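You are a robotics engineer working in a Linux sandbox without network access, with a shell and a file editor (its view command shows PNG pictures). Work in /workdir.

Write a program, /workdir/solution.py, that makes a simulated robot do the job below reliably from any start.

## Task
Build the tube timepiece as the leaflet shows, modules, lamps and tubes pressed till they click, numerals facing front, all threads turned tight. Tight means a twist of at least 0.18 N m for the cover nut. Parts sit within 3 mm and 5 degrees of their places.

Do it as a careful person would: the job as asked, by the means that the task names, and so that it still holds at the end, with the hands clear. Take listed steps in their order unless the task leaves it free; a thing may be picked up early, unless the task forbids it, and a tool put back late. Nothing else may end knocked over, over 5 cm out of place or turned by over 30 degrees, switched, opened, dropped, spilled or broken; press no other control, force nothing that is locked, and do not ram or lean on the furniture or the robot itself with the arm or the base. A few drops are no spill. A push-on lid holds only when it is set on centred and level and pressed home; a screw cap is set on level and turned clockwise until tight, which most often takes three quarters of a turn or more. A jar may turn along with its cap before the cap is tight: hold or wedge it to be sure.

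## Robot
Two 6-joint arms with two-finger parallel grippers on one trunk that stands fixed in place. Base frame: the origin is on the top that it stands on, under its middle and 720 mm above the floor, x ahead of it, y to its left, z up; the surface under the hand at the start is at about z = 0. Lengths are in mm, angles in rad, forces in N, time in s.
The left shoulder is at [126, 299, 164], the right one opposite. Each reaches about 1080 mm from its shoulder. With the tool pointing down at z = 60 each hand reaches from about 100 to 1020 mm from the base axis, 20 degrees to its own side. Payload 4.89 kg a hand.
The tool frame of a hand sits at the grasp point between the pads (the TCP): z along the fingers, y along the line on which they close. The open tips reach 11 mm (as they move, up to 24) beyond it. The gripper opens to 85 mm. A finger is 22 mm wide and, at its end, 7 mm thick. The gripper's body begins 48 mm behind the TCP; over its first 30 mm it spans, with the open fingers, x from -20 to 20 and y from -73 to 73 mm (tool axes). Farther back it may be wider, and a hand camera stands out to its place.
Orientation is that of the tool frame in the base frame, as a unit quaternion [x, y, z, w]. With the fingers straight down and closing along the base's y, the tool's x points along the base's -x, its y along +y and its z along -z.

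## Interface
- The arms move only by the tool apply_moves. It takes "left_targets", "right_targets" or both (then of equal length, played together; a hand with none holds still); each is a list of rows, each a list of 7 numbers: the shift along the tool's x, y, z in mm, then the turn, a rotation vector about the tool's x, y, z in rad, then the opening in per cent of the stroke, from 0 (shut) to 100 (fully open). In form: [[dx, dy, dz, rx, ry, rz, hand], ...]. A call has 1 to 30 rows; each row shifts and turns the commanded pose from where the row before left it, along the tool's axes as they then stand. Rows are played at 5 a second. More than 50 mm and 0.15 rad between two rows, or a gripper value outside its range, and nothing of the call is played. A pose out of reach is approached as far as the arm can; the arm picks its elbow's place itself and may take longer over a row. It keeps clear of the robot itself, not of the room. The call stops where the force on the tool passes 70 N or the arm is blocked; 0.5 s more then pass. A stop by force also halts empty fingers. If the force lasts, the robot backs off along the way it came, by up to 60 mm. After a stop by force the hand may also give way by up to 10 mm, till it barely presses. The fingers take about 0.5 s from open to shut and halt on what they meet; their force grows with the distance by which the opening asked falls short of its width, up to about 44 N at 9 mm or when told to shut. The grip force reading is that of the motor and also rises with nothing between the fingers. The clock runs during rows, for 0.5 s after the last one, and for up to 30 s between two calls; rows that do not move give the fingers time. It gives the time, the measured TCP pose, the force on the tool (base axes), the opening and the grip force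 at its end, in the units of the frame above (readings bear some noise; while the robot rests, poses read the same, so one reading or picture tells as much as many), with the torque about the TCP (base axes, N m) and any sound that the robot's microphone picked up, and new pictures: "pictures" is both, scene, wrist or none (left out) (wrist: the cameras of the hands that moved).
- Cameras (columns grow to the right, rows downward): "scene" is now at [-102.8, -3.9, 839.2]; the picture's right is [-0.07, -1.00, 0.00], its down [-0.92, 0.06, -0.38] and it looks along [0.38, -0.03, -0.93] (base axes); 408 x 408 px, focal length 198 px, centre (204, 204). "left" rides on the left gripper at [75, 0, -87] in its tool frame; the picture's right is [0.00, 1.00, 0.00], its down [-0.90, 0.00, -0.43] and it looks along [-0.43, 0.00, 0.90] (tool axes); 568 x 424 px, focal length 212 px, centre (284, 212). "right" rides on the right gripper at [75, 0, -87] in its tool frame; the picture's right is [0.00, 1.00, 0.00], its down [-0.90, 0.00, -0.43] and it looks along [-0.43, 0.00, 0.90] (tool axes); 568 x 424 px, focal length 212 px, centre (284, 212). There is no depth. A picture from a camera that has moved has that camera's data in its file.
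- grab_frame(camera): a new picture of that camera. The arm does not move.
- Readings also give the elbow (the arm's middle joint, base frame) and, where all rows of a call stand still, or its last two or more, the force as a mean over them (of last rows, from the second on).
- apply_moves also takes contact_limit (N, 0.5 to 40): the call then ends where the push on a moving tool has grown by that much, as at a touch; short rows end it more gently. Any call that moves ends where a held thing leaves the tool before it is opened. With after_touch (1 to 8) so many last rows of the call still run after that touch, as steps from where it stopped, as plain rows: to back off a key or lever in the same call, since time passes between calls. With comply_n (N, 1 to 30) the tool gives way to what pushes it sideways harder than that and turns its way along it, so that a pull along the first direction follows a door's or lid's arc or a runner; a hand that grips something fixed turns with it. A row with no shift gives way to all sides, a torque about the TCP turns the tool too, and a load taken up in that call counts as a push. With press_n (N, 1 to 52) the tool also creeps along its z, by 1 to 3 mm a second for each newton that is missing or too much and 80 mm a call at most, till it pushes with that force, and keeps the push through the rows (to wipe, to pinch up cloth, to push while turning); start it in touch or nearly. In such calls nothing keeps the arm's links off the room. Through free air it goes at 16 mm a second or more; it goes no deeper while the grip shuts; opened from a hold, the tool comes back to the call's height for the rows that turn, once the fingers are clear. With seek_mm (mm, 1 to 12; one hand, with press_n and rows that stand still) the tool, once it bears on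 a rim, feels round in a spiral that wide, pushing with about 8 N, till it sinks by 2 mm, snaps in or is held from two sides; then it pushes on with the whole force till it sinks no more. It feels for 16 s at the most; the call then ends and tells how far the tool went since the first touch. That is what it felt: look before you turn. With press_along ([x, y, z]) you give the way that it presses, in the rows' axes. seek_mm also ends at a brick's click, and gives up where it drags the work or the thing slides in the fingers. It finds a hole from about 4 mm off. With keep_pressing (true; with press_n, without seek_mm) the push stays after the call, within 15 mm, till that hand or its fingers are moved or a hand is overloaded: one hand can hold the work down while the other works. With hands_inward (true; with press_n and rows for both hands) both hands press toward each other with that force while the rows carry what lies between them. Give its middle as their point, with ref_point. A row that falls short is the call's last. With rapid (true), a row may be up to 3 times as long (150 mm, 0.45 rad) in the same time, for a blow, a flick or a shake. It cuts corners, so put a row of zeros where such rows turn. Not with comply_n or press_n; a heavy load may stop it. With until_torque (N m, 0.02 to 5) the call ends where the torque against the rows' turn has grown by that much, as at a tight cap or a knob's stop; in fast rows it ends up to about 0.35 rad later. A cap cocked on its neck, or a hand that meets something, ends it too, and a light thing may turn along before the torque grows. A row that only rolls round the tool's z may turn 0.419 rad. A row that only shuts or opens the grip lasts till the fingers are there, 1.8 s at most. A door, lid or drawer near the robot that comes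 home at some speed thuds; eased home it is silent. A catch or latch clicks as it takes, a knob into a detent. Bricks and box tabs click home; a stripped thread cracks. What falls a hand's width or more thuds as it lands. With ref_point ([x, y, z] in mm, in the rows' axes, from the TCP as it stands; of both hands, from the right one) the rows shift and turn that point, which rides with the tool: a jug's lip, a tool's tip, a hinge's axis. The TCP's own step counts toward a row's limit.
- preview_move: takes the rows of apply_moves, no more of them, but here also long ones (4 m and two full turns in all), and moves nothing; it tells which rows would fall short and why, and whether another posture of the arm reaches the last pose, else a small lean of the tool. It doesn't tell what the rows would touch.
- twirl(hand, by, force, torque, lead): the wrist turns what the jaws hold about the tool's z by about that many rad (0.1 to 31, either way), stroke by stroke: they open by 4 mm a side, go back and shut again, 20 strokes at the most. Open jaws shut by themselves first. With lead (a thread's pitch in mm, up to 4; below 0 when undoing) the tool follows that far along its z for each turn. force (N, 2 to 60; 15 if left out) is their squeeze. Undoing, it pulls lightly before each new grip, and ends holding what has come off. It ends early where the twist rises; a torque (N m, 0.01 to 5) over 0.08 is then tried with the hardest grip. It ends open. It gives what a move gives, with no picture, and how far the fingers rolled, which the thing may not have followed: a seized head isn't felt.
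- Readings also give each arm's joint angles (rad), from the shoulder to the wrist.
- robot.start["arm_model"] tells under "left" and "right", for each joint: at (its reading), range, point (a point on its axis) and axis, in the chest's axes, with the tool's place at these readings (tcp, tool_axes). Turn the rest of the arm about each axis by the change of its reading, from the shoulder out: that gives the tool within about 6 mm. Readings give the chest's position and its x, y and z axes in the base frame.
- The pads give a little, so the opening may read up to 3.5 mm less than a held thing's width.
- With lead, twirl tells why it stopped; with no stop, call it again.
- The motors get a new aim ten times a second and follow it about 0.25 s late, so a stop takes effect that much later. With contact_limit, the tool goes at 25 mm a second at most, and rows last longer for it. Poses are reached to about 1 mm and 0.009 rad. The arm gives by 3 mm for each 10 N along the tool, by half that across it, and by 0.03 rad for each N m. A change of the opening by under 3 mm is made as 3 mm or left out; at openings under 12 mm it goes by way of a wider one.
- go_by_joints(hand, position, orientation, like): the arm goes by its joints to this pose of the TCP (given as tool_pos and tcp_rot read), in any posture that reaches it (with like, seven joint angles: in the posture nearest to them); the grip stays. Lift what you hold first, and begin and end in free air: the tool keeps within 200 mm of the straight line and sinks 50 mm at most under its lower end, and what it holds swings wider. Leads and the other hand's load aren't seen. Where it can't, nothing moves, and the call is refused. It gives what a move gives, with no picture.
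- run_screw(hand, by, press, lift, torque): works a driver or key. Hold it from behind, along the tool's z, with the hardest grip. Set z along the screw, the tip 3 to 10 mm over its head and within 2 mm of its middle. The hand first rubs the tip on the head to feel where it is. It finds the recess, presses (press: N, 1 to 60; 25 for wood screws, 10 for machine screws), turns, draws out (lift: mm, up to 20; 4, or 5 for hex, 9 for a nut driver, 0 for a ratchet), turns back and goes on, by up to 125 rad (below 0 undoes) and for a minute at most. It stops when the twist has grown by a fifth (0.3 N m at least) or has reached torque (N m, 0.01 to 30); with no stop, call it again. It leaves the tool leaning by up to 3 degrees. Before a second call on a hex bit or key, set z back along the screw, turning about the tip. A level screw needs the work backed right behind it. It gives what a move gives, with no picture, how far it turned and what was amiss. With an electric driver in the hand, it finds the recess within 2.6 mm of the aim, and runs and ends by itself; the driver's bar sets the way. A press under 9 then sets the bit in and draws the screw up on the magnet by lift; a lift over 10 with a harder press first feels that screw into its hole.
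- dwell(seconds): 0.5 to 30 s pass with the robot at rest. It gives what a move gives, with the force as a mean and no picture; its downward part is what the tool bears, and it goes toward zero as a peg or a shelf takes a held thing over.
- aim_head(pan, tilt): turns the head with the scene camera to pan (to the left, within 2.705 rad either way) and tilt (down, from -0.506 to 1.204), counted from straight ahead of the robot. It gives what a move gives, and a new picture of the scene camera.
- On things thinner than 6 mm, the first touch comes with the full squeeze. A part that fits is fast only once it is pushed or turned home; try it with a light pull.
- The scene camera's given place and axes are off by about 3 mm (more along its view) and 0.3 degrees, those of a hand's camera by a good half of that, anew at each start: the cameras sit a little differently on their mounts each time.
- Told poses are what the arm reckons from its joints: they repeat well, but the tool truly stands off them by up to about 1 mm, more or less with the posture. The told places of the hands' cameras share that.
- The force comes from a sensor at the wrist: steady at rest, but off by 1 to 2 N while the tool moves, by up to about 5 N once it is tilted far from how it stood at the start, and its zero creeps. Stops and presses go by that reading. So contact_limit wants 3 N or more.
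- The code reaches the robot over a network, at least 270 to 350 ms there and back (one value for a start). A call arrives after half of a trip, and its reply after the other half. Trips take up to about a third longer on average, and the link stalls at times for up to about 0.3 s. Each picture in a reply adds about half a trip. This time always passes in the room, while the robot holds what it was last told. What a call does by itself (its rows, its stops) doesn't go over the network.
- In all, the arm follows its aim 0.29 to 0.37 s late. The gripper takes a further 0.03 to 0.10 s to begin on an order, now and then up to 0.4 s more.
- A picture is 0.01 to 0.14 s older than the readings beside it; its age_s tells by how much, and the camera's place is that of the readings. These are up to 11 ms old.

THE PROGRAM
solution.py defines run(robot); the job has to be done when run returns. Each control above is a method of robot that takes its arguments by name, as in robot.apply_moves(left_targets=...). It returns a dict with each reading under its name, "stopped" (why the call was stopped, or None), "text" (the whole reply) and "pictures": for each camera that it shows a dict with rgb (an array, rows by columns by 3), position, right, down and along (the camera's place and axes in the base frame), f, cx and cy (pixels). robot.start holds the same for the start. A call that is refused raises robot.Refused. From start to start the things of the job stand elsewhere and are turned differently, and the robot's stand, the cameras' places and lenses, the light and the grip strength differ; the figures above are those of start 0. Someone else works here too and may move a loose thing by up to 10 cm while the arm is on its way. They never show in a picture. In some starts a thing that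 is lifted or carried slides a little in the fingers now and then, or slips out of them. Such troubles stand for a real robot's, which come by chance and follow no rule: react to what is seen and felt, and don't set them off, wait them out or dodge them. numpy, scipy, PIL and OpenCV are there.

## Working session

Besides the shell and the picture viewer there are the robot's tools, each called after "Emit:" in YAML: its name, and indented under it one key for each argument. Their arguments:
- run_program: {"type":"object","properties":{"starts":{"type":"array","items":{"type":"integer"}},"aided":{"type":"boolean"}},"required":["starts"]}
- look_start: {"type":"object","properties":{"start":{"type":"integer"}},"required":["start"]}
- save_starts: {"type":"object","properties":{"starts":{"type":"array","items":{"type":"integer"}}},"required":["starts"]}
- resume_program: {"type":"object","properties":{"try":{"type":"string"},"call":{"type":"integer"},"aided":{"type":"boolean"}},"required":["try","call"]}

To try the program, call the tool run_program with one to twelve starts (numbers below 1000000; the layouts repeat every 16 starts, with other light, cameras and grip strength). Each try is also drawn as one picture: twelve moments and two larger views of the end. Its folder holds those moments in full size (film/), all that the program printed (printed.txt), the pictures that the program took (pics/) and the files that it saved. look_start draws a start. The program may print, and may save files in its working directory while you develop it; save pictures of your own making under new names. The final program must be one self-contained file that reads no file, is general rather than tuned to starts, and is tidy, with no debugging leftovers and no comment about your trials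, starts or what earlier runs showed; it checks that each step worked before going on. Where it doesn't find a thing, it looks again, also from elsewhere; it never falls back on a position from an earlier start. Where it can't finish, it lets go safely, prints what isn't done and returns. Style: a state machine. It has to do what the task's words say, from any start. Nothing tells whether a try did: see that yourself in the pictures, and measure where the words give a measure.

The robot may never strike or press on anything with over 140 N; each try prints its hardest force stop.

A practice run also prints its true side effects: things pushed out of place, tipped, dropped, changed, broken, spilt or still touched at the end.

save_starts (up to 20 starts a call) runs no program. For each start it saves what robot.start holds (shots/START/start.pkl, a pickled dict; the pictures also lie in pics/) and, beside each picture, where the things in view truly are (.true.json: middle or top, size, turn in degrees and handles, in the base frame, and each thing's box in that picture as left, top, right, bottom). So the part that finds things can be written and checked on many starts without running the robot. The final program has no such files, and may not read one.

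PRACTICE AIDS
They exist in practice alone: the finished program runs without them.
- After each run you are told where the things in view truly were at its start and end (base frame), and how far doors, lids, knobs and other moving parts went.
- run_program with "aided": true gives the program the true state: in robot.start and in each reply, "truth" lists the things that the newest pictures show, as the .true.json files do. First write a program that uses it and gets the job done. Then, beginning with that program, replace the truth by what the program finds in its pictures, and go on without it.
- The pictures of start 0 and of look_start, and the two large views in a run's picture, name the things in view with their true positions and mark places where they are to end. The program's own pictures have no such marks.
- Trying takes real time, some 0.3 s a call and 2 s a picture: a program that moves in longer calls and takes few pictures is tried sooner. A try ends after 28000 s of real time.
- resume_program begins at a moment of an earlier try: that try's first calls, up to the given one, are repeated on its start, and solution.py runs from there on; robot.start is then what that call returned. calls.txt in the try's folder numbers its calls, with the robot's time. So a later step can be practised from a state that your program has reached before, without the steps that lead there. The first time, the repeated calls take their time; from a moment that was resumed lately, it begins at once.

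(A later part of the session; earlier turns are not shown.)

```bash
cd /workdir && grep -v "^      [a-z ]* \[.*(z" runs/035_start16/log.txt | cut -c1-200 | sed -n 14,75p
```

```text
   shot 10 right t 105.9 [ 264. -143.  235.] yaw 90 lean 2
   shot 11 right t 110.7 [ 271. -405.  235.] yaw 60 lean 2
[survey] t 110.7 call 46 cpu 16.4 plinth [188.  87.   0.] y-124 t0 m0.53; tube hol [331. 348.   0.] y-91 t0 m0.00; cover [373.  41.  12.] y88 t0 m0.76; cover re [373.  41.   0.] y88 t0 m0.00; tube [30
   shot 12 right t 126.6 [ 256. -480.   74.] yaw 75 lean 1
   shot 13 right t 138.4 [ 260. -476.   74.] yaw 180 lean 1
[locate] t 138.4 call 53 cpu 2.0 supply module [ 256.65 -477.04    0.  ] y91 t0 m0.86
[plan] t 138.4 call 53 cpu 0.0 left seat 0 cost 26 lean 6/6 open 29
   shot 14 left t 170.4 [ 256. -469.   90.] yaw -89 lean 6
      hover 0.8081871137142844 [-1.27  0.26  0.  ] 0.2469379919044748
[fetch] t 179.6 call 66 cpu 1.4 
   shot 15 left t 185.9 [245. 129. 119.] yaw 56 lean 7
      load 0.71 [-0.59  0.64  0.21] [-0.02 -0.06 -0.11] gap 16.1
      miss 0.60 [187.63  87.45   0.11] -124.07
   shot 16 left t 190.4 [245. 129.  76.] yaw 56 lean 6
      load 0.74 [-0.3  -0.32  0.52] [-0.07 -0.56  0.1 ] gap 16.1
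      miss 0.66 [187.53  87.64  -0.2 ] -124.04
   shot 17 left t 193.3 [245. 129.  76.] yaw 56 lean 6
      load 0.80 [-0.11 -0.25 -0.06] [-0.06 -0.47  0.16] gap 16.1
      miss 0.27 [187.52  87.5    0.01] -124.05
[align] t 193.3 call 75 cpu 0.8 
      peck [0. 0. 0.] height 6.4 [-1.5  0.6  5.2] 
      peck [0.9 0.  0. ] height 6.6 [-1.2  0.8  5.3] 
      peck [0.45 0.78 0.  ] height 7.0 [-1.4  0.   5.5] 
      peck [-0.45  0.78  0.  ] height 5.8 [-2.   1.   5.2] 
      peck [-0.9  0.   0. ] height 6.7 [-0.8  1.2  5.7] 
      peck [-0.45 -0.78  0.  ] height 6.3 [-0.4  0.4  3. ] 
      peck [ 0.45 -0.78  0.  ] height 5.8 [-1.2  1.5  5.1] 
      peck [1.8 0.  0. ] height 6.6 [-1.3  0.8  5.1] 
      peck [1.27 1.27 0.  ] height 7.3 [-0.5  0.6  5.4] 
      peck [0.  1.8 0. ] height 6.8 [-1.4  0.9  5. ] 
      peck [-1.27  1.27  0.  ] height 7.3 [-1.9  0.8  5. ] 
      peck [-1.8  0.   0. ] height 6.8 [-1.3  1.7  5.7] 
      peck [-1.27 -1.27  0.  ] height 6.9 [-0.8  0.4  5.5] 
      peck [-0.  -1.8  0. ] height 6.7 [-0.7  0.6  2.6] 
      peck [ 1.27 -1.27  0.  ] height 6.1 [-1.6  1.9  5.8] 
[set_in] t 296.5 call 148 cpu 0.3 
set_in: the supply module does not go in
[recover] t 300.9 call 150 cpu 0.0 
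   shot 18 left t 303.4 [245. 129. 119.] yaw 56 lean 5
      load 0.75 [ 0.14  0.25 -0.97] [0.04 0.06 0.09] gap 16.1
      miss 1.75 [189.09  87.12   0.07] -123.81
   shot 19 left t 307.9 [247. 129.  75.] yaw 57 lean 5
      load 0.79 [-0.24  0.54 -0.16] [-0.01  0.09 -0.35] gap 16.1
      miss 0.44 [188.92  87.21  -0.  ] -123.76
   shot 20 left t 310.8 [247. 129.  75.] yaw 56 lean 5
      load 0.77 [ 0.09  0.32 -0.17] [-0.11  0.08 -0.  ] gap 16.1
      miss 0.26 [188.85  87.37  -0.03] -123.74
[align] t 310.8 call 159 cpu 0.7 
      peck [0. 0. 0.] height 7.5 [-0.4  0.8  3.3] 
      peck [0.9 0.  0. ] height 8.2 [0.  0.5 3. ] 
      peck [0.45 0.78 0.  ] height 8.0 [-0.6  1.1  3.1] 
      peck [-0.45  0.78  0.  ] height 7.5 [-0.8  0.9  5. ] 
      peck [-0.9  0.   0. ] height 7.6 [-0.3  0.9  4.6] 
      peck [-0.45 -0.78  0.  ] height 7.8 [-0.9  1.8  5.7] 
      peck [ 0.45 -0.78  0.  ] height 7.2 [-0.8  1.6  6. ] 
      peck [1.8 0.  0. ] height 7.9 [-1.1  0.6  5. ] 
      peck [1.27 1.27 0.  ] height 7.8 [-1.   0.3  4.7] 
      peck [0.  1.8 0. ] height 8.1 [-0.1  0.7  6. ] 
      peck [-1.27  1.27  0.  ] height 8.4 [0.4 1.2 3. ] 
      peck [-1.8  0.   0. ] height 8.3 [-0.5  1.6  5.1] 
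      peck [-1.27 -1.27  0.  ] height 8.4 [-0.3  0.7  5.5] 
      peck [-0.  -1.8  0. ] height 8.3 [-0.1  0.6  2.9] 
```

```bash
cd /workdir && for r in 025 026 027; do echo == $r; grep -v "^  *$" runs/${r}_start0/printed.txt | cut -c1-190 | head -36; done; grep -v "^      [a-z ]* \[.*(z" runs/035_start25/log.txt | cut -c1-200 | sed -n 17,50p
```

```text
== 025
sp t 34.6 [ 311.7 -278.2   26.6] yaw 20.0 f [ 0.1 -0.3  0.4] Tz 0.0 gap 0.0 | 
sp t 40.8 [ 311.7 -278.    26.2] yaw 110.2 f [ 0.1 -0.5 -0.2] Tz 0.01 gap 0.0 | 
off [-0.23 -0.4   0.  ]
ins t 51.1 [106.1  -1.4  76.4] yaw 170.0 f [ 0.2 -0.1  0.1] Tz 0.0 gap 0.0 | stopped in row 7 (right hand): CONTACT
seek t 68.7 [107.5   1.2  76.1] yaw 170.0 f [-3.3 -0.9  6.4] Tz -0.01 gap 0.0 | the right tool went since the first touch: [1.5, 2.2, -0.1]
Traceback (most recent call last):
  File "solution.py", line 497, in run
    pick_round(x,y,27,26,(20,110),'sp')
    ~~~~~~~~~~^^^^^^^^^^^^^^^^^^^^^^^^^
  File "solution.py", line 493, in pick_round
    a.grip(op); g.go(h,tool((x,y,130),yaws[0])); a.line(tool((x,y,z),yaws[0]),20); a.grip(0); g.say(h,tag)
                ~~~~^^^^^^^^^^^^^^^^^^^^^^^^^^^
  File "solution.py", line 465, in go
    a.follow(P)
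    ~~~~~~~~^^^
  File "solution.py", line 410, in follow
    raise Trouble(f'the {self.hand} arm stopped short: {stop or "it was held back"}')
<run_path>.Trouble: the right arm stopped short: it was held back
== 026
Traceback (most recent call last):
  File "solution.py", line 507, in run
    pick_round(x,y,27,26,(20,110),'sp')
    ~~~~~~~~~~^^^^^^^^^^^^^^^^^^^^^^^^^
  File "solution.py", line 501, in pick_round
    a.line(tool((x,y,z),yaws[0]),20); a.grip(0); g.say(h,tag)
    ~~~~~~^^^^^^^^^^^^^^^^^^^^^^^^^^
  File "solution.py", line 413, in line
    self.follow(straight(self.aim, goal, step))
    ~~~~~~~~~~~^^^^^^^^^^^^^^^^^^^^^^^^^^^^^^^^
  File "solution.py", line 410, in follow
    raise Trouble(f'the {self.hand} arm stopped short: {stop or "it was held back"}')
<run_path>.Trouble: the right arm stopped short: it was held back
== 027
Traceback (most recent call last):
  File "solution.py", line 507, in run
    pick_round(x,y,27,26,(-70,20),'sp')
    ~~~~~~~~~~^^^^^^^^^^^^^^^^^^^^^^^^^
  File "solution.py", line 499, in pick_round
    a.grip(op); g.go(h,tool((x,y,130),yaws[0])); x2,y2=where({'sp':'cover spacer','nut':'cover nut'}[tag],x,y)
                ~~~~^^^^^^^^^^^^^^^^^^^^^^^^^^^
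  File "solution.py", line 465, in go
    if P is None: raise Trouble('no route %s %s'%(T[:3,3],s.planner(h).room(T,a.opening)))
                  ^^^^^^^^^^^^^^^^^^^^^^^^^^^^^^^^^^^^^^^^^^^^^^^^^^^^^^^^^^^^^^^^^^^^^^^^
<run_path>.Trouble: no route [ 289. -324.  130.] (np.float64(54.376599299283356), np.float64(105.9912287450431))
right lens [3.17 2.22 1.98] [ 0.03 -0.1  -0.05] 0.9968947734243644 0.8236342042755345
   shot 10 right t 125.3 [ 283. -154.  235.] yaw 0 lean 2
   shot 11 right t 130.3 [ 283. -414.  235.] yaw 0 lean 2
[survey] t 130.3 call 53 cpu 17.7 plinth [171. -99.   0.] y62 t0 m0.56; tube hol [285. 243.   0.] y-73 t0 m0.00; cover [402.  20.  12.] y90 t0 m0.71; cover re [402.  20.   0.] y90 t0 m0.00; tube [237.
   shot 12 right t 146.4 [ 401. -340.   81.] yaw 30 lean 1
   shot 13 right t 151.6 [ 392. -326.   79.] yaw -45 lean 13
[locate] t 151.6 call 59 cpu 2.0 supply module [ 405.95 -337.66    7.  ] y-90 t0 m0.87
[plan] t 151.6 call 59 cpu 0.0 right seat 0 cost 19 lean 0/0 open 46
   shot 14 right t 157.5 [ 407. -341.   95.] yaw 0 lean 0
      hover 0.84585075864157 [0.11 0.14 0.  ] 0.2849920782413831
[fetch] t 168.3 call 68 cpu 0.2 
   shot 15 right t 175.1 [ 116. -150.  117.] yaw 152 lean 1
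      load 0.82 [ 0.36 -0.25  1.9 ] [-0.07  2.71  0.05] gap 32.8
      miss 0.40 [171.1  -98.75   0.15] 62.41
   shot 16 right t 179.8 [ 117. -151.   76.] yaw 152 lean 3
      load 0.70 [-0.61  0.01 -0.97] [ 0.1  -2.29 -0.46] gap 32.8
      miss 0.70 [171.16 -98.85   0.15] 62.42
   shot 17 right t 183.1 [ 116. -151.   75.] yaw 152 lean 0
      load 0.76 [ 0.35 -0.04  0.61] [-0.06  1.39  0.07] gap 32.8
      miss 0.35 [171.17 -98.9    0.26] 62.40
[align] t 183.1 call 77 cpu 1.0 
      peck [0. 0. 0.] height 5.4 [-0.6  2.8  2.9] 
      peck [0.9 0.  0. ] height 5.5 [-0.7 -0.7  3.1] 
      peck [0.45 0.78 0.  ] height 5.4 [-0.2 -0.8  3.3] 
      peck [-0.45  0.78  0.  ] height 4.9 [-1.1 -1.3  5.7] 
      peck [-0.9  0.   0. ] height 4.9 [ 2.4 -0.5  2.8] 
      peck [-0.45 -0.78  0.  ] height 4.6 [-1.1 -0.4  4.7] 
      peck [ 0.45 -0.78  0.  ] height 5.1 [-0.3  0.2  3. ] 
      peck [1.8 0.  0. ] height 6.0 [-0.5 -0.8  3.2] 
      peck [1.27 1.27 0.  ] height 5.9 [-0.3 -0.8  3. ] 
      peck [0.  1.8 0. ] height 5.9 [-0.3 -0.7  3.5] 
      peck [-1.27  1.27  0.  ] height 5.8 [ 0.  -0.1  2.7] 
      peck [-1.8  0.   0. ] height 5.8 [-0.5 -1.8  6.3] 
      peck [-1.27 -1.27  0.  ] height 6.0 [-0.2 -0.2  3.3] 
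```

```bash
cd /workdir && grep -l "snap" runs/0[012]*/printed.txt; for r in 013 014 017; do echo == $r; grep -v "^  *$" runs/${r}_start0/printed.txt | cut -c1-200 | head -28; done
```

```text
runs/013_start0/printed.txt
runs/014_start0/printed.txt
runs/029_start0/printed.txt
== 013
above t 6.9 [ 405.5 -255.2  149.8] yaw 88.2 f [0.5, 0.5, -0.5] T [-0.06, 0.08, 0.0] gap 30.4 gf 0.1 | right joints allow a turn about the tool's z of: [4.363, -1.571]
near t 8.5 [ 405.6 -254.9   50.2] yaw 88.1 f [0.0, 0.0, 0.0] T [0.01, -0.01, 0.01] gap 30.4 gf 0.1 | right joints allow a turn about the tool's z of: [4.363, -1.571]
touch t 11.6 [ 405.2 -254.7   37.5] yaw 88.1 f [0.1, -0.2, 1.2] T [0.05, 0.03, 0.02] gap 30.4 gf 0.0 | right joints allow a turn about the tool's z of: [4.363, -1.571] stopped in row 8 (right hand): t
shut t 13.2 [ 405.5 -254.8   40.2] yaw 88.1 f [-0.7, 0.3, 7.8] T [-0.04, 0.1, -0.01] gap 16.0 gf 43.9 | right joints allow a turn about the tool's z of: [4.363, -1.571]
lift t 15.4 [ 405.2 -254.8   52.7] yaw 88.1 f [0.9, 0.0, -0.9] T [0.01, 0.13, 0.0] gap 16.0 gf 44.2 | right joints allow a turn about the tool's z of: [4.363, -1.571]
lift t 16.8 [ 404.5 -254.5  133. ] yaw 88.1 f [0.8, -0.4, -1.1] T [0.06, 0.13, -0.01] gap 16.0 gf 44.4 | right joints allow a turn about the tool's z of: [4.363, -1.571]
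over t 20.2 [208.1  73.2 129.3] yaw 56.2 f [0.3, -0.3, -1.2] T [0.07, 0.04, -0.01] gap 16.0 gf 43.7 | right joints allow a turn about the tool's z of: [2.967, -2.967]
near t 21.6 [208.8  72.9  75. ] yaw 56.2 f [0.0, 0.3, -0.7] T [-0.04, 0.0, 0.0] gap 16.0 gf 43.4 | right joints allow a turn about the tool's z of: [2.967, -2.967]
ins t 25.1 [208.4  73.6  68.1] yaw 56.2 f [-0.1, 0.3, -1.0] T [0.07, 0.01, 0.0] gap 16.0 gf 44.6 | right joints allow a turn about the tool's z of: [2.967, -2.967] stopped in row 11 (right hand): the 
p20 t 27.9 [208.9  74.   65.4] yaw 56.2 f [-1.8, -1.9, 19.8] T [0.01, 0.16, -0.01] gap 16.0 gf 44.3 | right joints allow a turn about the tool's z of: [2.967, -2.967]
p45 t 30.8 [208.9  74.1  62. ] yaw 56.2 f [-5.3, -7.0, 44.1] T [-0.12, 0.15, -0.01] gap 16.0 gf 44.0 | right joints allow a turn about the tool's z of: [2.967, -2.967] heard: snap
open t 33.0 [208.8  74.   61.8] yaw 56.2 f [-0.7, -0.2, -0.1] T [0.02, -0.09, 0.0] gap 35.6 gf 0.0 | right joints allow a turn about the tool's z of: [2.967, -2.967]
time_s: 34.5
left_tool_pos: [250.0, 470.0, 329.7]
left_tcp_rot: [0.0, 1.0, -0.001, -0.001]
left_ft_force: [0.3, 0.0, -0.3]
left_torque: [0.01, 0.06, 0.01]
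left_finger_gap: 85.1
left_gripper_force: 0.1
left_joint angles: [-1.005, -0.867, 0.0, 2.091, 1.222, 1.571, -1.007]
left_elbow: [-108.0, 141.9, 439.0]
right_tool_pos: [208.6, 73.3, 104.5]
right_tcp_rot: [-0.471, 0.882, 0.0, 0.001]
right_ft_force: [0.3, -0.6, -1.0]
right_torque: [0.09, 0.05, -0.01]
right_finger_gap: 85.1
right_gripper_force: 0.0
right_joint angles: [1.014, 0.195, 0.0, 2.016, 2.213, 1.571, 0.035]
== 014
c shut t 9.9 [ 404.9 -261.1   41. ] yaw 87.9 f [-0.1, -0.3, 0.6] T [0.05, -0.02, 0.01] gap 16.0 gf 43.6 | 
ins t 20.2 [205.7  68.9  68.7] yaw 56.2 f [0.3, 1.3, 0.2] T [-0.03, 0.04, 0.02] gap 16.0 gf 43.6 | stopped in row 8 (right hand): CONTACT
p15 t 22.4 [205.5  68.9  66.7] yaw 56.2 f [-1.4, -1.7, 15.2] T [0.13, 0.13, 0.0] gap 16.0 gf 43.7 | 
p25 t 24.6 [205.4  68.9  62.9] yaw 56.2 f [-3.5, -3.7, 25.2] T [-0.13, 0.14, 0.0] gap 16.0 gf 43.7 | heard: snap
open t 26.5 [205.4  68.9  62.8] yaw 56.2 f [0.3, -0.1, 0.2] T [0.02, 0.06, 0.0] gap 29.5 gf 0.0 | 
t shut t 34.2 [ 407.5 -183.7   39.6] yaw 87.6 f [-3.0, -1.6, 20.9] T [-0.05, -0.12, -0.01] gap 19.6 gf 42.4 | 
ins t 43.0 [167.2  11.6  68.5] yaw 55.9 f [-0.2, 0.5, 1.6] T [-0.02, -0.05, 0.01] gap 19.6 gf 42.8 | stopped in row 4 (right hand): CONTACT
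p15 t 45.2 [167.2  11.8  68.5] yaw 55.9 f [-2.8, -4.0, 14.2] T [0.01, -0.02, 0.01] gap 19.6 gf 42.3 | 
p25 t 47.4 [167.2  11.8  68.4] yaw 55.9 f [-4.3, -6.9, 24.8] T [0.08, -0.05, 0.02] gap 19.6 gf 42.6 | 
p35 t 49.6 [167.2  11.7  68.1] yaw 56.0 f [-5.8, -10.1, 36.0] T [0.12, -0.06, 0.02] gap 19.6 gf 42.9 | 
p45 t 51.8 [167.2  11.7  68. ] yaw 56.0 f [-7.6, -13.6, 47.5] T [0.14, -0.05, 0.01] gap 19.6 gf 42.4 | 
open t 54.1 [167.3  11.8  68.2] yaw 56.0 f [-0.2, -0.3, 0.5] T [0.05, -0.02, 0.0] gap 30.1 gf 0.1 | 
s shut t 61.4 [ 228.3 -316.6  128.3] yaw 79.9 f [-0.1, 0.2, 0.2] T [-0.04, 0.0, 0.01] gap 0.0 gf 35.5 | 
ins t 78.2 [330.7 266.  146.5] yaw -135.3 f [0.3, -0.1, -0.1] T [0.01, 0.04, 0.01] gap 0.0 gf 35.1 | 
p15 t 80.4 [330.5 265.3 109.9] yaw -135.3 f [1.4, 0.0, 0.3] T [0.0, 0.22, 0.01] gap 0.0 gf 35.4 | 
p25 t 82.5 [330.7 265.1  74.6] yaw -135.3 f [0.7, -0.4, 0.3] T [0.06, 0.1, 0.0] gap 0.0 gf 35.5 | 
p35 t 84.7 [330.3 264.7  38.4] yaw -135.3 f [0.7, -0.1, 0.1] T [0.02, 0.11, 0.02] gap 0.0 gf 35.8 | 
p45 t 86.9 [330.6 265.4  38. ] yaw -135.3 f [-5.1, -12.2, 46.0] T [-0.1, 0.08, 0.03] gap 0.0 gf 33.7 | 
open t 89.1 [330.5 265.4  38. ] yaw -135.3 f [0.4, -0.5, -0.2] T [0.07, 0.05, 0.01] gap 30.1 gf 0.1 | 
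STOP t 95.3 [327.2 237.4  23.9] yaw -127.6 f [-1.0, -1.5, 5.6] T [0.1, 0.13, 0.02] gap 27.2 gf 0.8 | stops so far: 1, the hardest at 90 N stopped in row 3 (right hand): the force on the tool passed it
sp shut t 96.6 [327.  236.3  25. ] yaw -127.7 f [0.0, 0.0, -0.2] T [0.01, 0.0, 0.01] gap 0.0 gf 35.7 | stops so far: 1, the hardest at 90 N
sp ins t 109.3 [158.9  54.7  61.1] yaw 97.9 f [0.7, -0.7, 0.4] T [0.13, 0.1, 0.02] gap 0.0 gf 35.5 | stops so far: 1, the hardest at 90 N stopped in row 17 (right hand): CONTACT
sp shut t 118.6 [ 289.2 -324.1   30. ] yaw 20.2 f [0.8, -0.5, 0.0] T [0.07, 0.12, 0.02] gap 12.8 gf 44.0 | stops so far: 1, the hardest at 90 N
sp ins t 128.7 [240.2 188.3  76.4] yaw 55.4 f [0.2, 0.0, 1.1] T [0.04, 0.09, 0.03] gap 12.8 gf 43.5 | stops so far: 1, the hardest at 90 N stopped in row 8 (right hand): CONTACT
seek t 134.2 [237.9 187.2  56.7] yaw 55.4 f [-0.2, -0.5, 0.7] T [0.11, 0.0, 0.01] gap 12.8 gf 44.6 | the right tool went since the first touch: [-1.9, -1.2, -19.5] stops so far: 1, the hardest at 90 N
cov shut t 144.1 [374.5  40.6  22.9] yaw 87.9 f [-3.5, -2.2, 24.0] T [-0.06, 0.16, 0.04] gap 38.0 gf 42.6 | stops so far: 1, the hardest at 90 N
cov ins t 153.2 [173.   97.9  51.2] yaw 55.5 f [0.0, 0.7, 0.0] T [0.02, 0.06, -0.03] gap 37.6 gf 42.5 | stops so far: 1, the hardest at 90 N stopped in row 10 (right hand): CONTACT
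nut shut t 163.4 [ 312.  -214.6   26.3] yaw 20.4 f [1.1, -0.4, 0.3] T [0.07, 0.14, 0.01] gap 25.9 gf 43.8 | stops so far: 1, the hardest at 90 N
== 017
t shut t 12.0 [ 407.8 -181.8   41.2] yaw 88.1 f [0.2, -0.4, 0.6] T [0.07, 0.03, 0.01] gap 19.6 gf 43.6 | 
[167.  12.  74.]
STOP t 23.8 [165.3  14.   70.1] yaw 56.1 f [0.9, -0.5, 0.2] T [0.08, 0.12, 0.0] gap 19.6 gf 43.7 | stopped in row 6 (right hand): CONTACT
STOP t 30.1 [166.2  14.   70.1] yaw 56.1 f [0.2, 0.1, -0.3] T [0.03, 0.03, 0.0] gap 19.6 gf 43.9 | stopped in row 5 (right hand): CONTACT
STOP t 36.4 [167.4  13.9  70. ] yaw 56.1 f [0.2, -0.3, 0.4] T [0.06, 0.03, 0.0] gap 19.6 gf 43.2 | stopped in row 6 (right hand): CONTACT
STOP t 42.9 [168.3  13.9  69.8] yaw 56.1 f [0.5, -0.3, 0.4] T [0.03, 0.07, 0.01] gap 19.6 gf 44.0 | stopped in row 6 (right hand): CONTACT
STOP t 49.2 [169.4  13.8  70. ] yaw 56.1 f [-0.2, -0.4, 0.3] T [0.07, -0.01, 0.01] gap 19.6 gf 44.1 | stopped in row 5 (right hand): CONTACT
dy 2 70.1>70.1 70.1>70.1 70.0>69.9 69.8>69.8 70.0>69.9
STOP t 55.4 [165.3  13.2  70. ] yaw 56.1 f [0.4, 0.0, 0.2] T [0.03, 0.06, 0.0] gap 19.6 gf 43.7 | stopped in row 6 (right hand): CONTACT
STOP t 62.0 [166.2  13.4  69.9] yaw 56.1 f [1.1, 0.2, -0.2] T [0.0, 0.11, 0.0] gap 19.6 gf 43.7 | stopped in row 7 (right hand): CONTACT
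STOP t 68.4 [167.3  13.2  69.8] yaw 56.1 f [-0.1, -0.6, -0.1] T [0.1, -0.02, 0.01] gap 19.6 gf 44.0 | stopped in row 6 (right hand): CONTACT
STOP t 74.8 [168.2  13.2  70.1] yaw 56.1 f [0.7, 0.0, 0.6] T [0.01, 0.09, 0.0] gap 19.6 gf 43.7 | stopped in row 6 (right hand): CONTACT
STOP t 81.1 [169.1  13.3  70.1] yaw 56.1 f [0.6, -0.2, 0.5] T [0.05, 0.08, 0.01] gap 19.6 gf 44.3 | stopped in row 6 (right hand): CONTACT
dy 1 70.0>70.0 69.9>69.7 69.8>69.8 70.1>70.1 70.1>70.1
STOP t 87.7 [165.3  12.1  69.6] yaw 56.1 f [1.1, 0.2, -0.2] T [0.07, 0.08, 0.0] gap 19.6 gf 43.6 | stopped in row 6 (right hand): CONTACT
STOP t 94.4 [165.7  12.4  70. ] yaw 56.1 f [0.9, 0.0, -0.4] T [0.07, 0.08, 0.0] gap 19.6 gf 43.9 | stopped in row 6 (right hand): CONTACT
STOP t 101.4 [166.5  12.3  69.9] yaw 56.1 f [0.3, 1.1, -0.1] T [-0.02, 0.03, 0.02] gap 19.6 gf 43.3 | stopped in row 6 (right hand): CONTACT
STOP t 107.9 [167.5  12.4  69.8] yaw 56.1 f [0.0, -0.4, -0.3] T [0.14, 0.03, 0.01] gap 19.6 gf 43.7 | stopped in row 6 (right hand): CONTACT
STOP t 114.4 [168.6  12.1  69.9] yaw 56.1 f [0.5, -0.5, 0.1] T [0.07, 0.07, 0.0] gap 19.6 gf 43.4 | stopped in row 6 (right hand): CONTACT
dy 0 69.6>68.9 70.0>68.7 69.9>69.0 69.8>69.3 69.9>69.8
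STOP t 120.8 [164.9  11.3  70.2] yaw 56.1 f [1.3, -0.1, -0.1] T [0.04, 0.16, 0.01] gap 19.6 gf 43.5 | stopped in row 6 (right hand): CONTACT
STOP t 127.3 [165.9  11.3  70.1] yaw 56.1 f [0.5, 0.4, -0.3] T [-0.04, 0.08, 0.02] gap 19.6 gf 44.1 | stopped in row 7 (right hand): CONTACT
STOP t 133.8 [167.1  11.5  69.6] yaw 56.1 f [0.3, -0.5, -0.8] T [0.16, -0.05, 0.0] gap 19.6 gf 44.0 | stopped in row 6 (right hand): CONTACT
STOP t 140.5 [167.9  11.1  69.6] yaw 56.1 f [0.5, 0.1, 0.1] T [0.1, 0.06, 0.0] gap 19.6 gf 44.2 | stopped in row 6 (right hand): CONTACT
STOP t 146.9 [168.9  11.3  70. ] yaw 56.1 f [0.4, 0.0, 0.1] T [0.1, 0.03, 0.01] gap 19.6 gf 43.6 | stopped in row 6 (right hand): CONTACT
dy -1 70.2>70.2 70.1>70.0 69.6>68.7 69.6>69.1 70.0>69.9
STOP t 153.2 [164.7   9.8  70. ] yaw 56.1 f [0.4, -0.3, 0.4] T [0.04, 0.06, 0.01] gap 19.6 gf 43.8 | stopped in row 5 (right hand): CONTACT
STOP t 159.7 [165.8  10.   69.9] yaw 56.1 f [0.3, 0.1, -0.1] T [0.01, 0.03, 0.01] gap 19.6 gf 43.7 | stopped in row 6 (right hand): CONTACT
```

```bash
cd /workdir && wc -l src/*.py && cat src/k_build.py
```

```text
   77 src/a_head.py
   84 src/b_arm.py
  212 src/c_space.py
  129 src/d_body.py
  274 src/e_see.py
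  146 src/f_kit.py
  221 src/g_find.py
  119 src/h_grasp.py
   83 src/i_chart.py
  133 src/j_cell.py
  390 src/k_build.py
 1868 total


# ---------------------------------------------------------------- the state machine

PECKS = [np.zeros(3), *[reach * carry(turn(Z, angle), X) for reach, step in ((0.9, 60), (1.8, 45))
                        for angle in range(0, 360, step)]]
SNAPPING = (*MODULES, LAMP, TUBE)
TIGHT = 0.28


def aim_for(held, place, level=False):
    """The pose on the arm's grid that brings a held part to a place. A slight lean makes up for the grid."""
    tool = place @ inverse(held)
    if level:
        turned = turn(Z, yaw_of(tool @ DOWN)) @ DOWN
        return on_grid(shifted(turned, place[:3, 3] - carry(turned, held[:3, 3])))
    point, lever = np.round(tool[:3, 3]), place[:3, 3] - tool[:3, 3]
    lean = np.cross(lever, (tool[:3, 3] - point) * (1, 1, 0)) / (lever @ lever)
    return pose(point, Rotation.from_rotvec(lean).as_matrix() @ tool[:3, :3])


class Builder:
    """Each state is a method that does one step and returns the next state."""

    def __init__(self, robot):
        self.cell = Cell(robot)
        self.open = list(range(len(SEATS)))
        self.thing = self.grasp = self.seat = self.hint = None
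        self.troubles = 0

    @property
    def arm(self):
        return self.cell.arm

    @property
    def chart(self):
        return self.cell.chart

    @property
    def kind(self):
        return SEATS[self.open[0]][0]

    @property
    def place(self):
        """Where the part in hand is to go: on its seat, or on a spot where it is set down to be taken anew."""
        return self.grasp.seat if self.seat is None else self.chart.plinth.frame @ self.grasp.seat

    @property
    def height(self):
        """How far the part in hand is above its place."""
        return (self.arm.measured @ self.chart.held - self.place)[2, 3]

    def run(self):
        state = self.prepare
        while state:
            try:
                state = state()
            except (Trouble, self.cell.robot.Refused) as trouble:
                print(f'{state.__name__}: {trouble}')
                self.troubles += 1
                state = self.recover if self.troubles < 8 else None if state == self.give_up else self.give_up
        if self.open:
            print('Not done:', ', '.join(SEATS[seat][0].name for seat in self.open))

    # Finding the kit

    def prepare(self):
        """Stands both arms up, and finds the bench and the plinth with the scene camera."""
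        cell = self.cell
        bench = find_mat([cell.overview(0.0)]) or find_mat([cell.overview(pan) for pan in (-0.6, 0.6)])
        if bench is None:
            raise Trouble('the mat does not show')
        cell.chart = Chart(bench)
        for hand in HANDS:
            cell.park(hand)
        view = cell.overview(0.0)
        cell.chart.bench = bench = find_mat([view]) or bench
        view.balance(bench, [])
        cell.chart.things.append(find_slab([Search(view, bench, [])], PLINTH, bench))
        return self.survey

    def survey(self):
        """Calibrates both hand cameras on the plinth and charts the bench."""
        bench, shots = self.chart.bench, []
        for hand in ('left', 'right'):
            shots += self.cell.calibrate(hand)
            for y in bench.left - 110 - 260 * np.arange(4):
                if (y > 0) == (hand == 'left'):
                    shots.append(self.cell.look_at((bench.far - 170, y, 0), WIDE, 10, hands=[hand]))
        self.chart.revise([self.cell.view(shot) for shot in shots if shot])
        self.chart.floor = 0
        return self.choose

    def choose(self):
        """Picks the next part in the leaflet's order."""
        if not self.open:
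            return self.finish
        loose = self.chart.loose(self.kind)
        if not loose:
            return self.search
        self.thing = min(loose, key=lambda thing: thing.middle[0])
        return self.locate

    def search(self):
        """Looks for a missing part: round where it was last seen, then all over the bench."""
        bench, eyes = self.chart.bench, []
        hint = self.chart.plinth.middle if self.hint is None else self.hint
        spots = lattice((130, bench.far - 110), bench.left - 50 - 180 * np.arange(6), [0])
        for spot in [hint * (1, 1, 0)] * 2 + sorted(spots, key=lambda spot: np.linalg.norm(spot - hint)):
            shot = self.cell.look_at(spot, 240, 20, eyes)
            if shot:
                eyes.append(shot.picture['position'])
                self.chart.revise([self.cell.view(shot)])
                if self.chart.loose(self.kind):
                    return self.choose
        raise Trouble(f'no {self.kind.name} is to be seen')

    def locate(self):
        """Measures from two sides how the chosen part lies."""
        chart, thing, views = self.chart, self.thing, []
        self.hint = thing.middle
        if thing.kind is TUBE:
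            return self.read_tube
        for _ in range(2):
            shot = self.cell.look_at(thing.middle, NEAR, 28, [view.eye for view in views])
            views += [self.cell.view(shot)] if shot else []
        if not views:
            raise Trouble(f'no view of the {thing.kind.name}')
        chart.things.remove(thing)
        found = chart.find(views, thing.kind, thing.middle, 40)
        if found:
            self.thing = min(found, key=lambda other: np.linalg.norm(other.middle - thing.middle))
            if thing.kind in MODULES:
                free = chart.judge(views, self.thing, free=True)
                self.thing = free if angle_between(free.frame, self.thing.frame) > 3 else self.thing
            chart.note(self.thing)
        chart.revise(views)
        return self.plan if self.thing in chart.things else self.choose

    def read_tube(self):
        """Measures where the chosen tube stands and which way its numeral faces."""
        chart, tube = self.chart, self.thing
        for side in yaw_of(tube.frame) - 90 + np.array([0, 50, -50, 110, -110, 180]):
            shot = self.cell.look_at(carry(tube.frame, 11 * Z), NEAR, 42, side=side)
            if shot:
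                view = self.cell.view(shot)
                chart.revise([view])
                if tube not in chart.things:
                    return self.choose
                frame = read_mark(view, chart.judge([view], tube).frame, solids_of(chart.apart_from(tube), glass=True))
                if frame is not None:
                    tube.frame = frame
                    return self.plan
        raise Trouble('the mark on the tube does not show')

    # Taking a part

    def plan(self):
        """Chooses hand, hold and seat. A part that no hold brings to its seat is first set down elsewhere."""
        thing, plinth = self.thing, self.chart.plinth.frame
        planners = {hand: self.cell.planner(hand, thing) for hand in HANDS}
        seats = {seat: plinth @ SEATS[seat][1] for seat in self.open if SEATS[seat][0] is thing.kind}
        self.grasp = best_grasp(planners, thing, sum((turned_seats(thing.kind, frame) for frame in seats.values()), []),
                                plinth, self.arm.hand)
        if self.grasp:
            self.seat = min(seats, key=lambda seat: distance(seats[seat], self.grasp.seat))
            self.grasp.seat = inverse(plinth) @ self.grasp.seat
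        else:
            self.seat = None
            self.grasp = best_grasp(planners, thing, turned_seats(thing.kind, self.spare_spot(), keyed=False), None,
                                    self.arm.hand)
        if not self.grasp:
            raise Trouble(f'no way to take the {thing.kind.name}')
        return self.fetch

    def spare_spot(self):
        """A free place near the chosen part at which an upright hand can take it."""
        thing, bench = self.thing, self.chart.bench
        spots = lattice(np.arange(160, bench.far - 70, 15), np.arange(bench.left - MAT_LENGTH, bench.left, 15), [0])
        room = np.minimum(Clutter(solids_of(self.chart.apart_from(thing))).distances(spots + 10 * Z), 55)
        from_arms = np.hypot(spots[:, 0] - SHOULDER[0], np.abs(spots[:, 1]) + SHOULDER[1])
        cost = np.linalg.norm(spots - thing.middle, axis=1) - 20 * room - 20 * np.minimum(from_arms, 300)
        return pose(spots[np.argmin(cost)])

    def fetch(self):
        """Looks once more from right above the part, takes it and lifts it."""
        cell, thing, grasp = self.cell, self.thing, self.grasp
        tool = thing.frame @ inverse(grasp.held)
        way = way_out(tool)
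        cell.arms[grasp.hand].opening = grasp.opening
        cell.go(grasp.hand, shifted(tool, HOVER * way))
        seen = self.chart.judge([cell.view(cell.shoot())], thing)
        print('      hover',seen.merit,(seen.frame-thing.frame)[:3,3],angle_between(seen.frame,thing.frame))
        if seen.merit < 0.4:
            raise Trouble(f'the {thing.kind.name} is not as it was')
        thing.frame = seen.frame
        tool = thing.frame @ inverse(grasp.held)
        self.arm.line(on_grid(shifted(tool, 24 * way)))
        self.arm.settle(self.arm.aim)
        if self.arm.feel(on_grid(tool), 6, 4):
            raise Trouble(f'the fingers met something on their way to the {thing.kind.name}')
        if abs(self.arm.grip(0) - grasp.pinch.width) > 2.5:
            raise Trouble(f'the fingers did not close on the {thing.kind.name}')
        self.chart.load = thing
        self.chart.held = pose(carry(inverse(self.arm.aim), tool[:3, 3]) * (1, 0, 1)) @ grasp.held
        if self.arm.feel(shifted(self.arm.aim, 12 * Z), 12, 4):
            raise Trouble(f'the {thing.kind.name} does not come free')
        self.arm.line(shifted(self.arm.aim, (HOVER - 12) * Z))
        return self.align

    # Setting it in

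    def measure_load(self, view):
        """Measures how the part sits in the fingers."""
        chart, tool, kind = self.chart, self.arm.aim, self.thing.kind
        frame = tool @ chart.held
        pivot = pose(carry(frame, self.grasp.pinch.point), tool[:3, :3])
        spreads = (2, 0.3, 0.7, 0.2, 2, 0.3 if kind.period else 0)
        seen, share = home_in([view], kind, frame, spreads, pivot=pivot)
        print('      load %.2f'%share,(inverse(tool)@seen-chart.held)[:3,3],np.degrees(Rotation.from_matrix((inverse(tool)@seen@inverse(chart.held))[:3,:3]).as_rotvec()),'gap',self.arm.gap)
        if share < 0.3:
            raise Trouble(f'the {kind.name} does not show in the fingers')
        chart.held = inverse(tool) @ seen

    def align(self):
        """Carries the part over its place, and corrects the hand until one picture shows the two in line."""
        cell, chart, kind = self.cell, self.chart, self.thing.kind
        cell.go(self.arm.hand, aim_for(chart.held, shifted(self.place, HOVER * Z), kind is NUT and self.seat is not None))
        for attempt in range(5):
            view = cell.view(cell.shoot())
            self.measure_load(view)
            if self.seat is None:
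                return self.set_down
            chart.measure_plinth(view, [solid.moved(self.arm.aim @ chart.held) for solid in (*kind.solids, *kind.glass)])
            ends = np.outer((1, -1), X) * (kind.radius - 10) * (kind.period > 0)
            miss = np.abs(carry(self.arm.aim @ chart.held, ends) - carry(self.place, ends))[:, :2].max()
            tool = aim_for(chart.held, shifted(self.place, (kind.entry + 5) * Z), kind is NUT)
            print('      miss %.2f'%miss,chart.plinth.frame[:3,3],'%.2f'%yaw_of(chart.plinth.frame))
            if attempt and (miss < 0.3 + 0.1 * attempt or np.allclose(tool, self.arm.aim, atol=0.004)):
                break
            if distance(tool, self.arm.aim) > HOVER:
                return self.align
            if self.arm.feel(tool, 6, 8):
                raise Trouble(f'the {kind.name} met something above its seat')
            self.arm.settle(tool)
        return self.set_in

    def set_down(self):
        """Lowers the part till it stands on the spare spot."""
        self.arm.line(aim_for(self.chart.held, shifted(self.place, 8 * Z)))
        self.arm.feel(shifted(self.arm.aim, -14 * Z))
        return self.release

    def set_in(self):
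        """Feels for the socket: at the place that was seen, then round it."""
        arm, kind = self.arm, self.thing.kind
        arm.heard, rim, aligned = '', -np.inf, arm.aim
        for offset in [2.5 * arm.aim[:3, 1]] * (kind is NUT) + PECKS:
            above = aim_for(self.chart.held, shifted(self.place, offset + (kind.entry + 3) * Z), kind is NUT)
            if offset.any() or kind is NUT:
                arm.line(above)
                arm.settle(above)
            arm.feel(shifted(arm.aim, -(self.height + 1.5) * Z))
            if self.height > 3:
                arm.press(5)
            if kind is TUBE and 3 < self.height < kind.entry - 0.7:
                self.find_keyway()
            print('      peck',offset,'height %.1f'%self.height,arm.force,arm.heard)
            if self.height < 3 or kind is NUT and self.height < rim - 1.3:
                return self.screw if kind is NUT else self.press_home
            rim = max(rim, self.height)
            arm.line(above)
        raise Trouble(f'the {kind.name} does not go in')

    def turn_under_push(self, degrees, step, **options):
        """Turns the hand counterclockwise while it pushes lightly. Returns whether the twist stopped it."""
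        arm = self.arm
        count = max(1, round(abs(degrees) / step))
        stop = arm.play([spun(arm.aim, degrees * row / count) for row in range(1, count + 1)], press_n=4,
                        press_along=(-arm.aim[2, :3]).tolist(), **options)
        arm.aim = shifted(arm.aim, ((arm.measured - arm.aim)[2, 3] - arm.GIVE * max(arm.force[2], 0)) * Z)
        return bool(stop)

    def find_keyway(self):
        """Turns the tube to and fro till its key drops in."""
        for degrees in (SWEEP, -2 * SWEEP):
            self.turn_under_push(degrees, 3, until_torque=0.08)
            if self.height < 3:
                return

    def press_home(self):
        """Presses the part down; one that snaps in, ever harder till it clicks."""
        arm, kind = self.arm, self.thing.kind
        for force in (16, 23, 30, 38, 46) if kind in SNAPPING else (6,):
            arm.press(force)
            print('      press',force,'height %.1f'%self.height,arm.force,arm.heard)
            if 'snap' in arm.heard:
                break
        arm.press(3)
        if kind in SNAPPING and 'snap' not in arm.heard:
            raise Trouble(f'the {kind.name} does not click')
        return self.face_front if kind is TUBE else self.release

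    def face_front(self):
        """Feels for both ends of the tube's play in its keyway and leaves it midway."""
        arm, ends = self.arm, []
        start = arm.aim
        for sign in (1, -1):
            arm.play(straight(arm.aim, spun(start, sign * 30), 5, 1.0), until_torque=0.06)
            ends.append(wrap(yaw_of(arm.measured @ inverse(start))))
        print('      ends',np.round(ends,1))
        if not 12 < ends[0] - ends[1] < 36:
            raise Trouble('the tube does not turn in its keyway as it should')
        arm.follow(straight(arm.aim, spun(start, np.mean(ends)), 5, 3))
        arm.settle(arm.aim)
        return self.release

    def screw(self):
        """Turns the nut down, stroke by stroke, till it is tight."""
        arm = self.arm
        start, opening = on_grid(arm.aim), self.grasp.pinch.width + RELEASE
        span = stroke(self.cell.planner(arm.hand), start, opening)
        for _ in range(3300 // span + 2):
            slack = arm.twist
            if self.turn_under_push(-span, 15, until_torque=0.1):
                for _ in range(12):
                    print('      twist %.2f'%(arm.twist-slack),'height %.1f'%self.height)
                    if abs(arm.twist - slack) > TIGHT:
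                        if self.height > 2.5:
                            raise Trouble('the nut jams before it is down')
                        return self.release
                    self.turn_under_push(-4, 2)
            print('      stroke',span,'height %.1f'%self.height,arm.force,arm.twist)
            level = arm.measured[2, 3]
            arm.grip(opening)
            back = wrap(yaw_of(start @ inverse(arm.aim)) - 170) + 170
            arm.play([spun(arm.aim, back * share) for share in np.linspace(0, 1, int(back / 22) + 2)[1:]])
            arm.settle(pose((*start[:2, 3], round(level)), start[:3, :3]))
            if abs(arm.grip(0) - self.grasp.pinch.width) > 2.5:
                raise Trouble('the nut came off its stud')
        raise Trouble('the nut does not get tight')

    def release(self):
        """Opens the fingers and draws them off the part."""
        arm, thing = self.arm, self.thing
        thing.frame, thing.seated = self.place, self.seat is not None
        self.chart.load = None
        arm.grip(self.grasp.pinch.width + RELEASE)
        arm.line(on_grid(shifted(arm.aim, HOVER * way_out(arm.aim))))
        arm.settle(arm.aim)
        return self.check if thing.seated else self.locate

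    def check(self):
        """Makes sure by a picture that the part has stayed on its seat."""
        view = self.cell.view(self.cell.shoot())
        self.chart.measure_plinth(view)
        seen = self.chart.judge([view], self.thing)
        print('      check %.2f'%seen.merit,(seen.frame-self.thing.frame)[:3,3])
        self.open.remove(self.seat)
        self.troubles = 0
        return self.choose

    # Ending, well or not

    def recover(self):
        """Gets the hand clear and takes the work up again where it can."""
        arm, chart = self.arm, self.chart
        if chart is None or chart.floor:
            return self.prepare
        if chart.load and arm.gap < self.grasp.pinch.width - 4:
            self.hint = (arm.measured @ chart.held)[:3, 3]
            chart.things.remove(chart.load)
            chart.load = None
        if not chart.load and arm.opening == 0:
            arm.grip(self.grasp.opening)
        if arm.aim[2, 3] < 130:
            arm.feel(on_grid(shifted(arm.aim, 45 * Z)), 10, 4)
        arm.settle(on_grid(arm.aim))
        return self.align if chart.load else self.choose

    def finish(self):
        self.cell.park(self.arm.hand)
        return None

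    def give_up(self):
        return None


def run(robot):
    Builder(robot).run()
```

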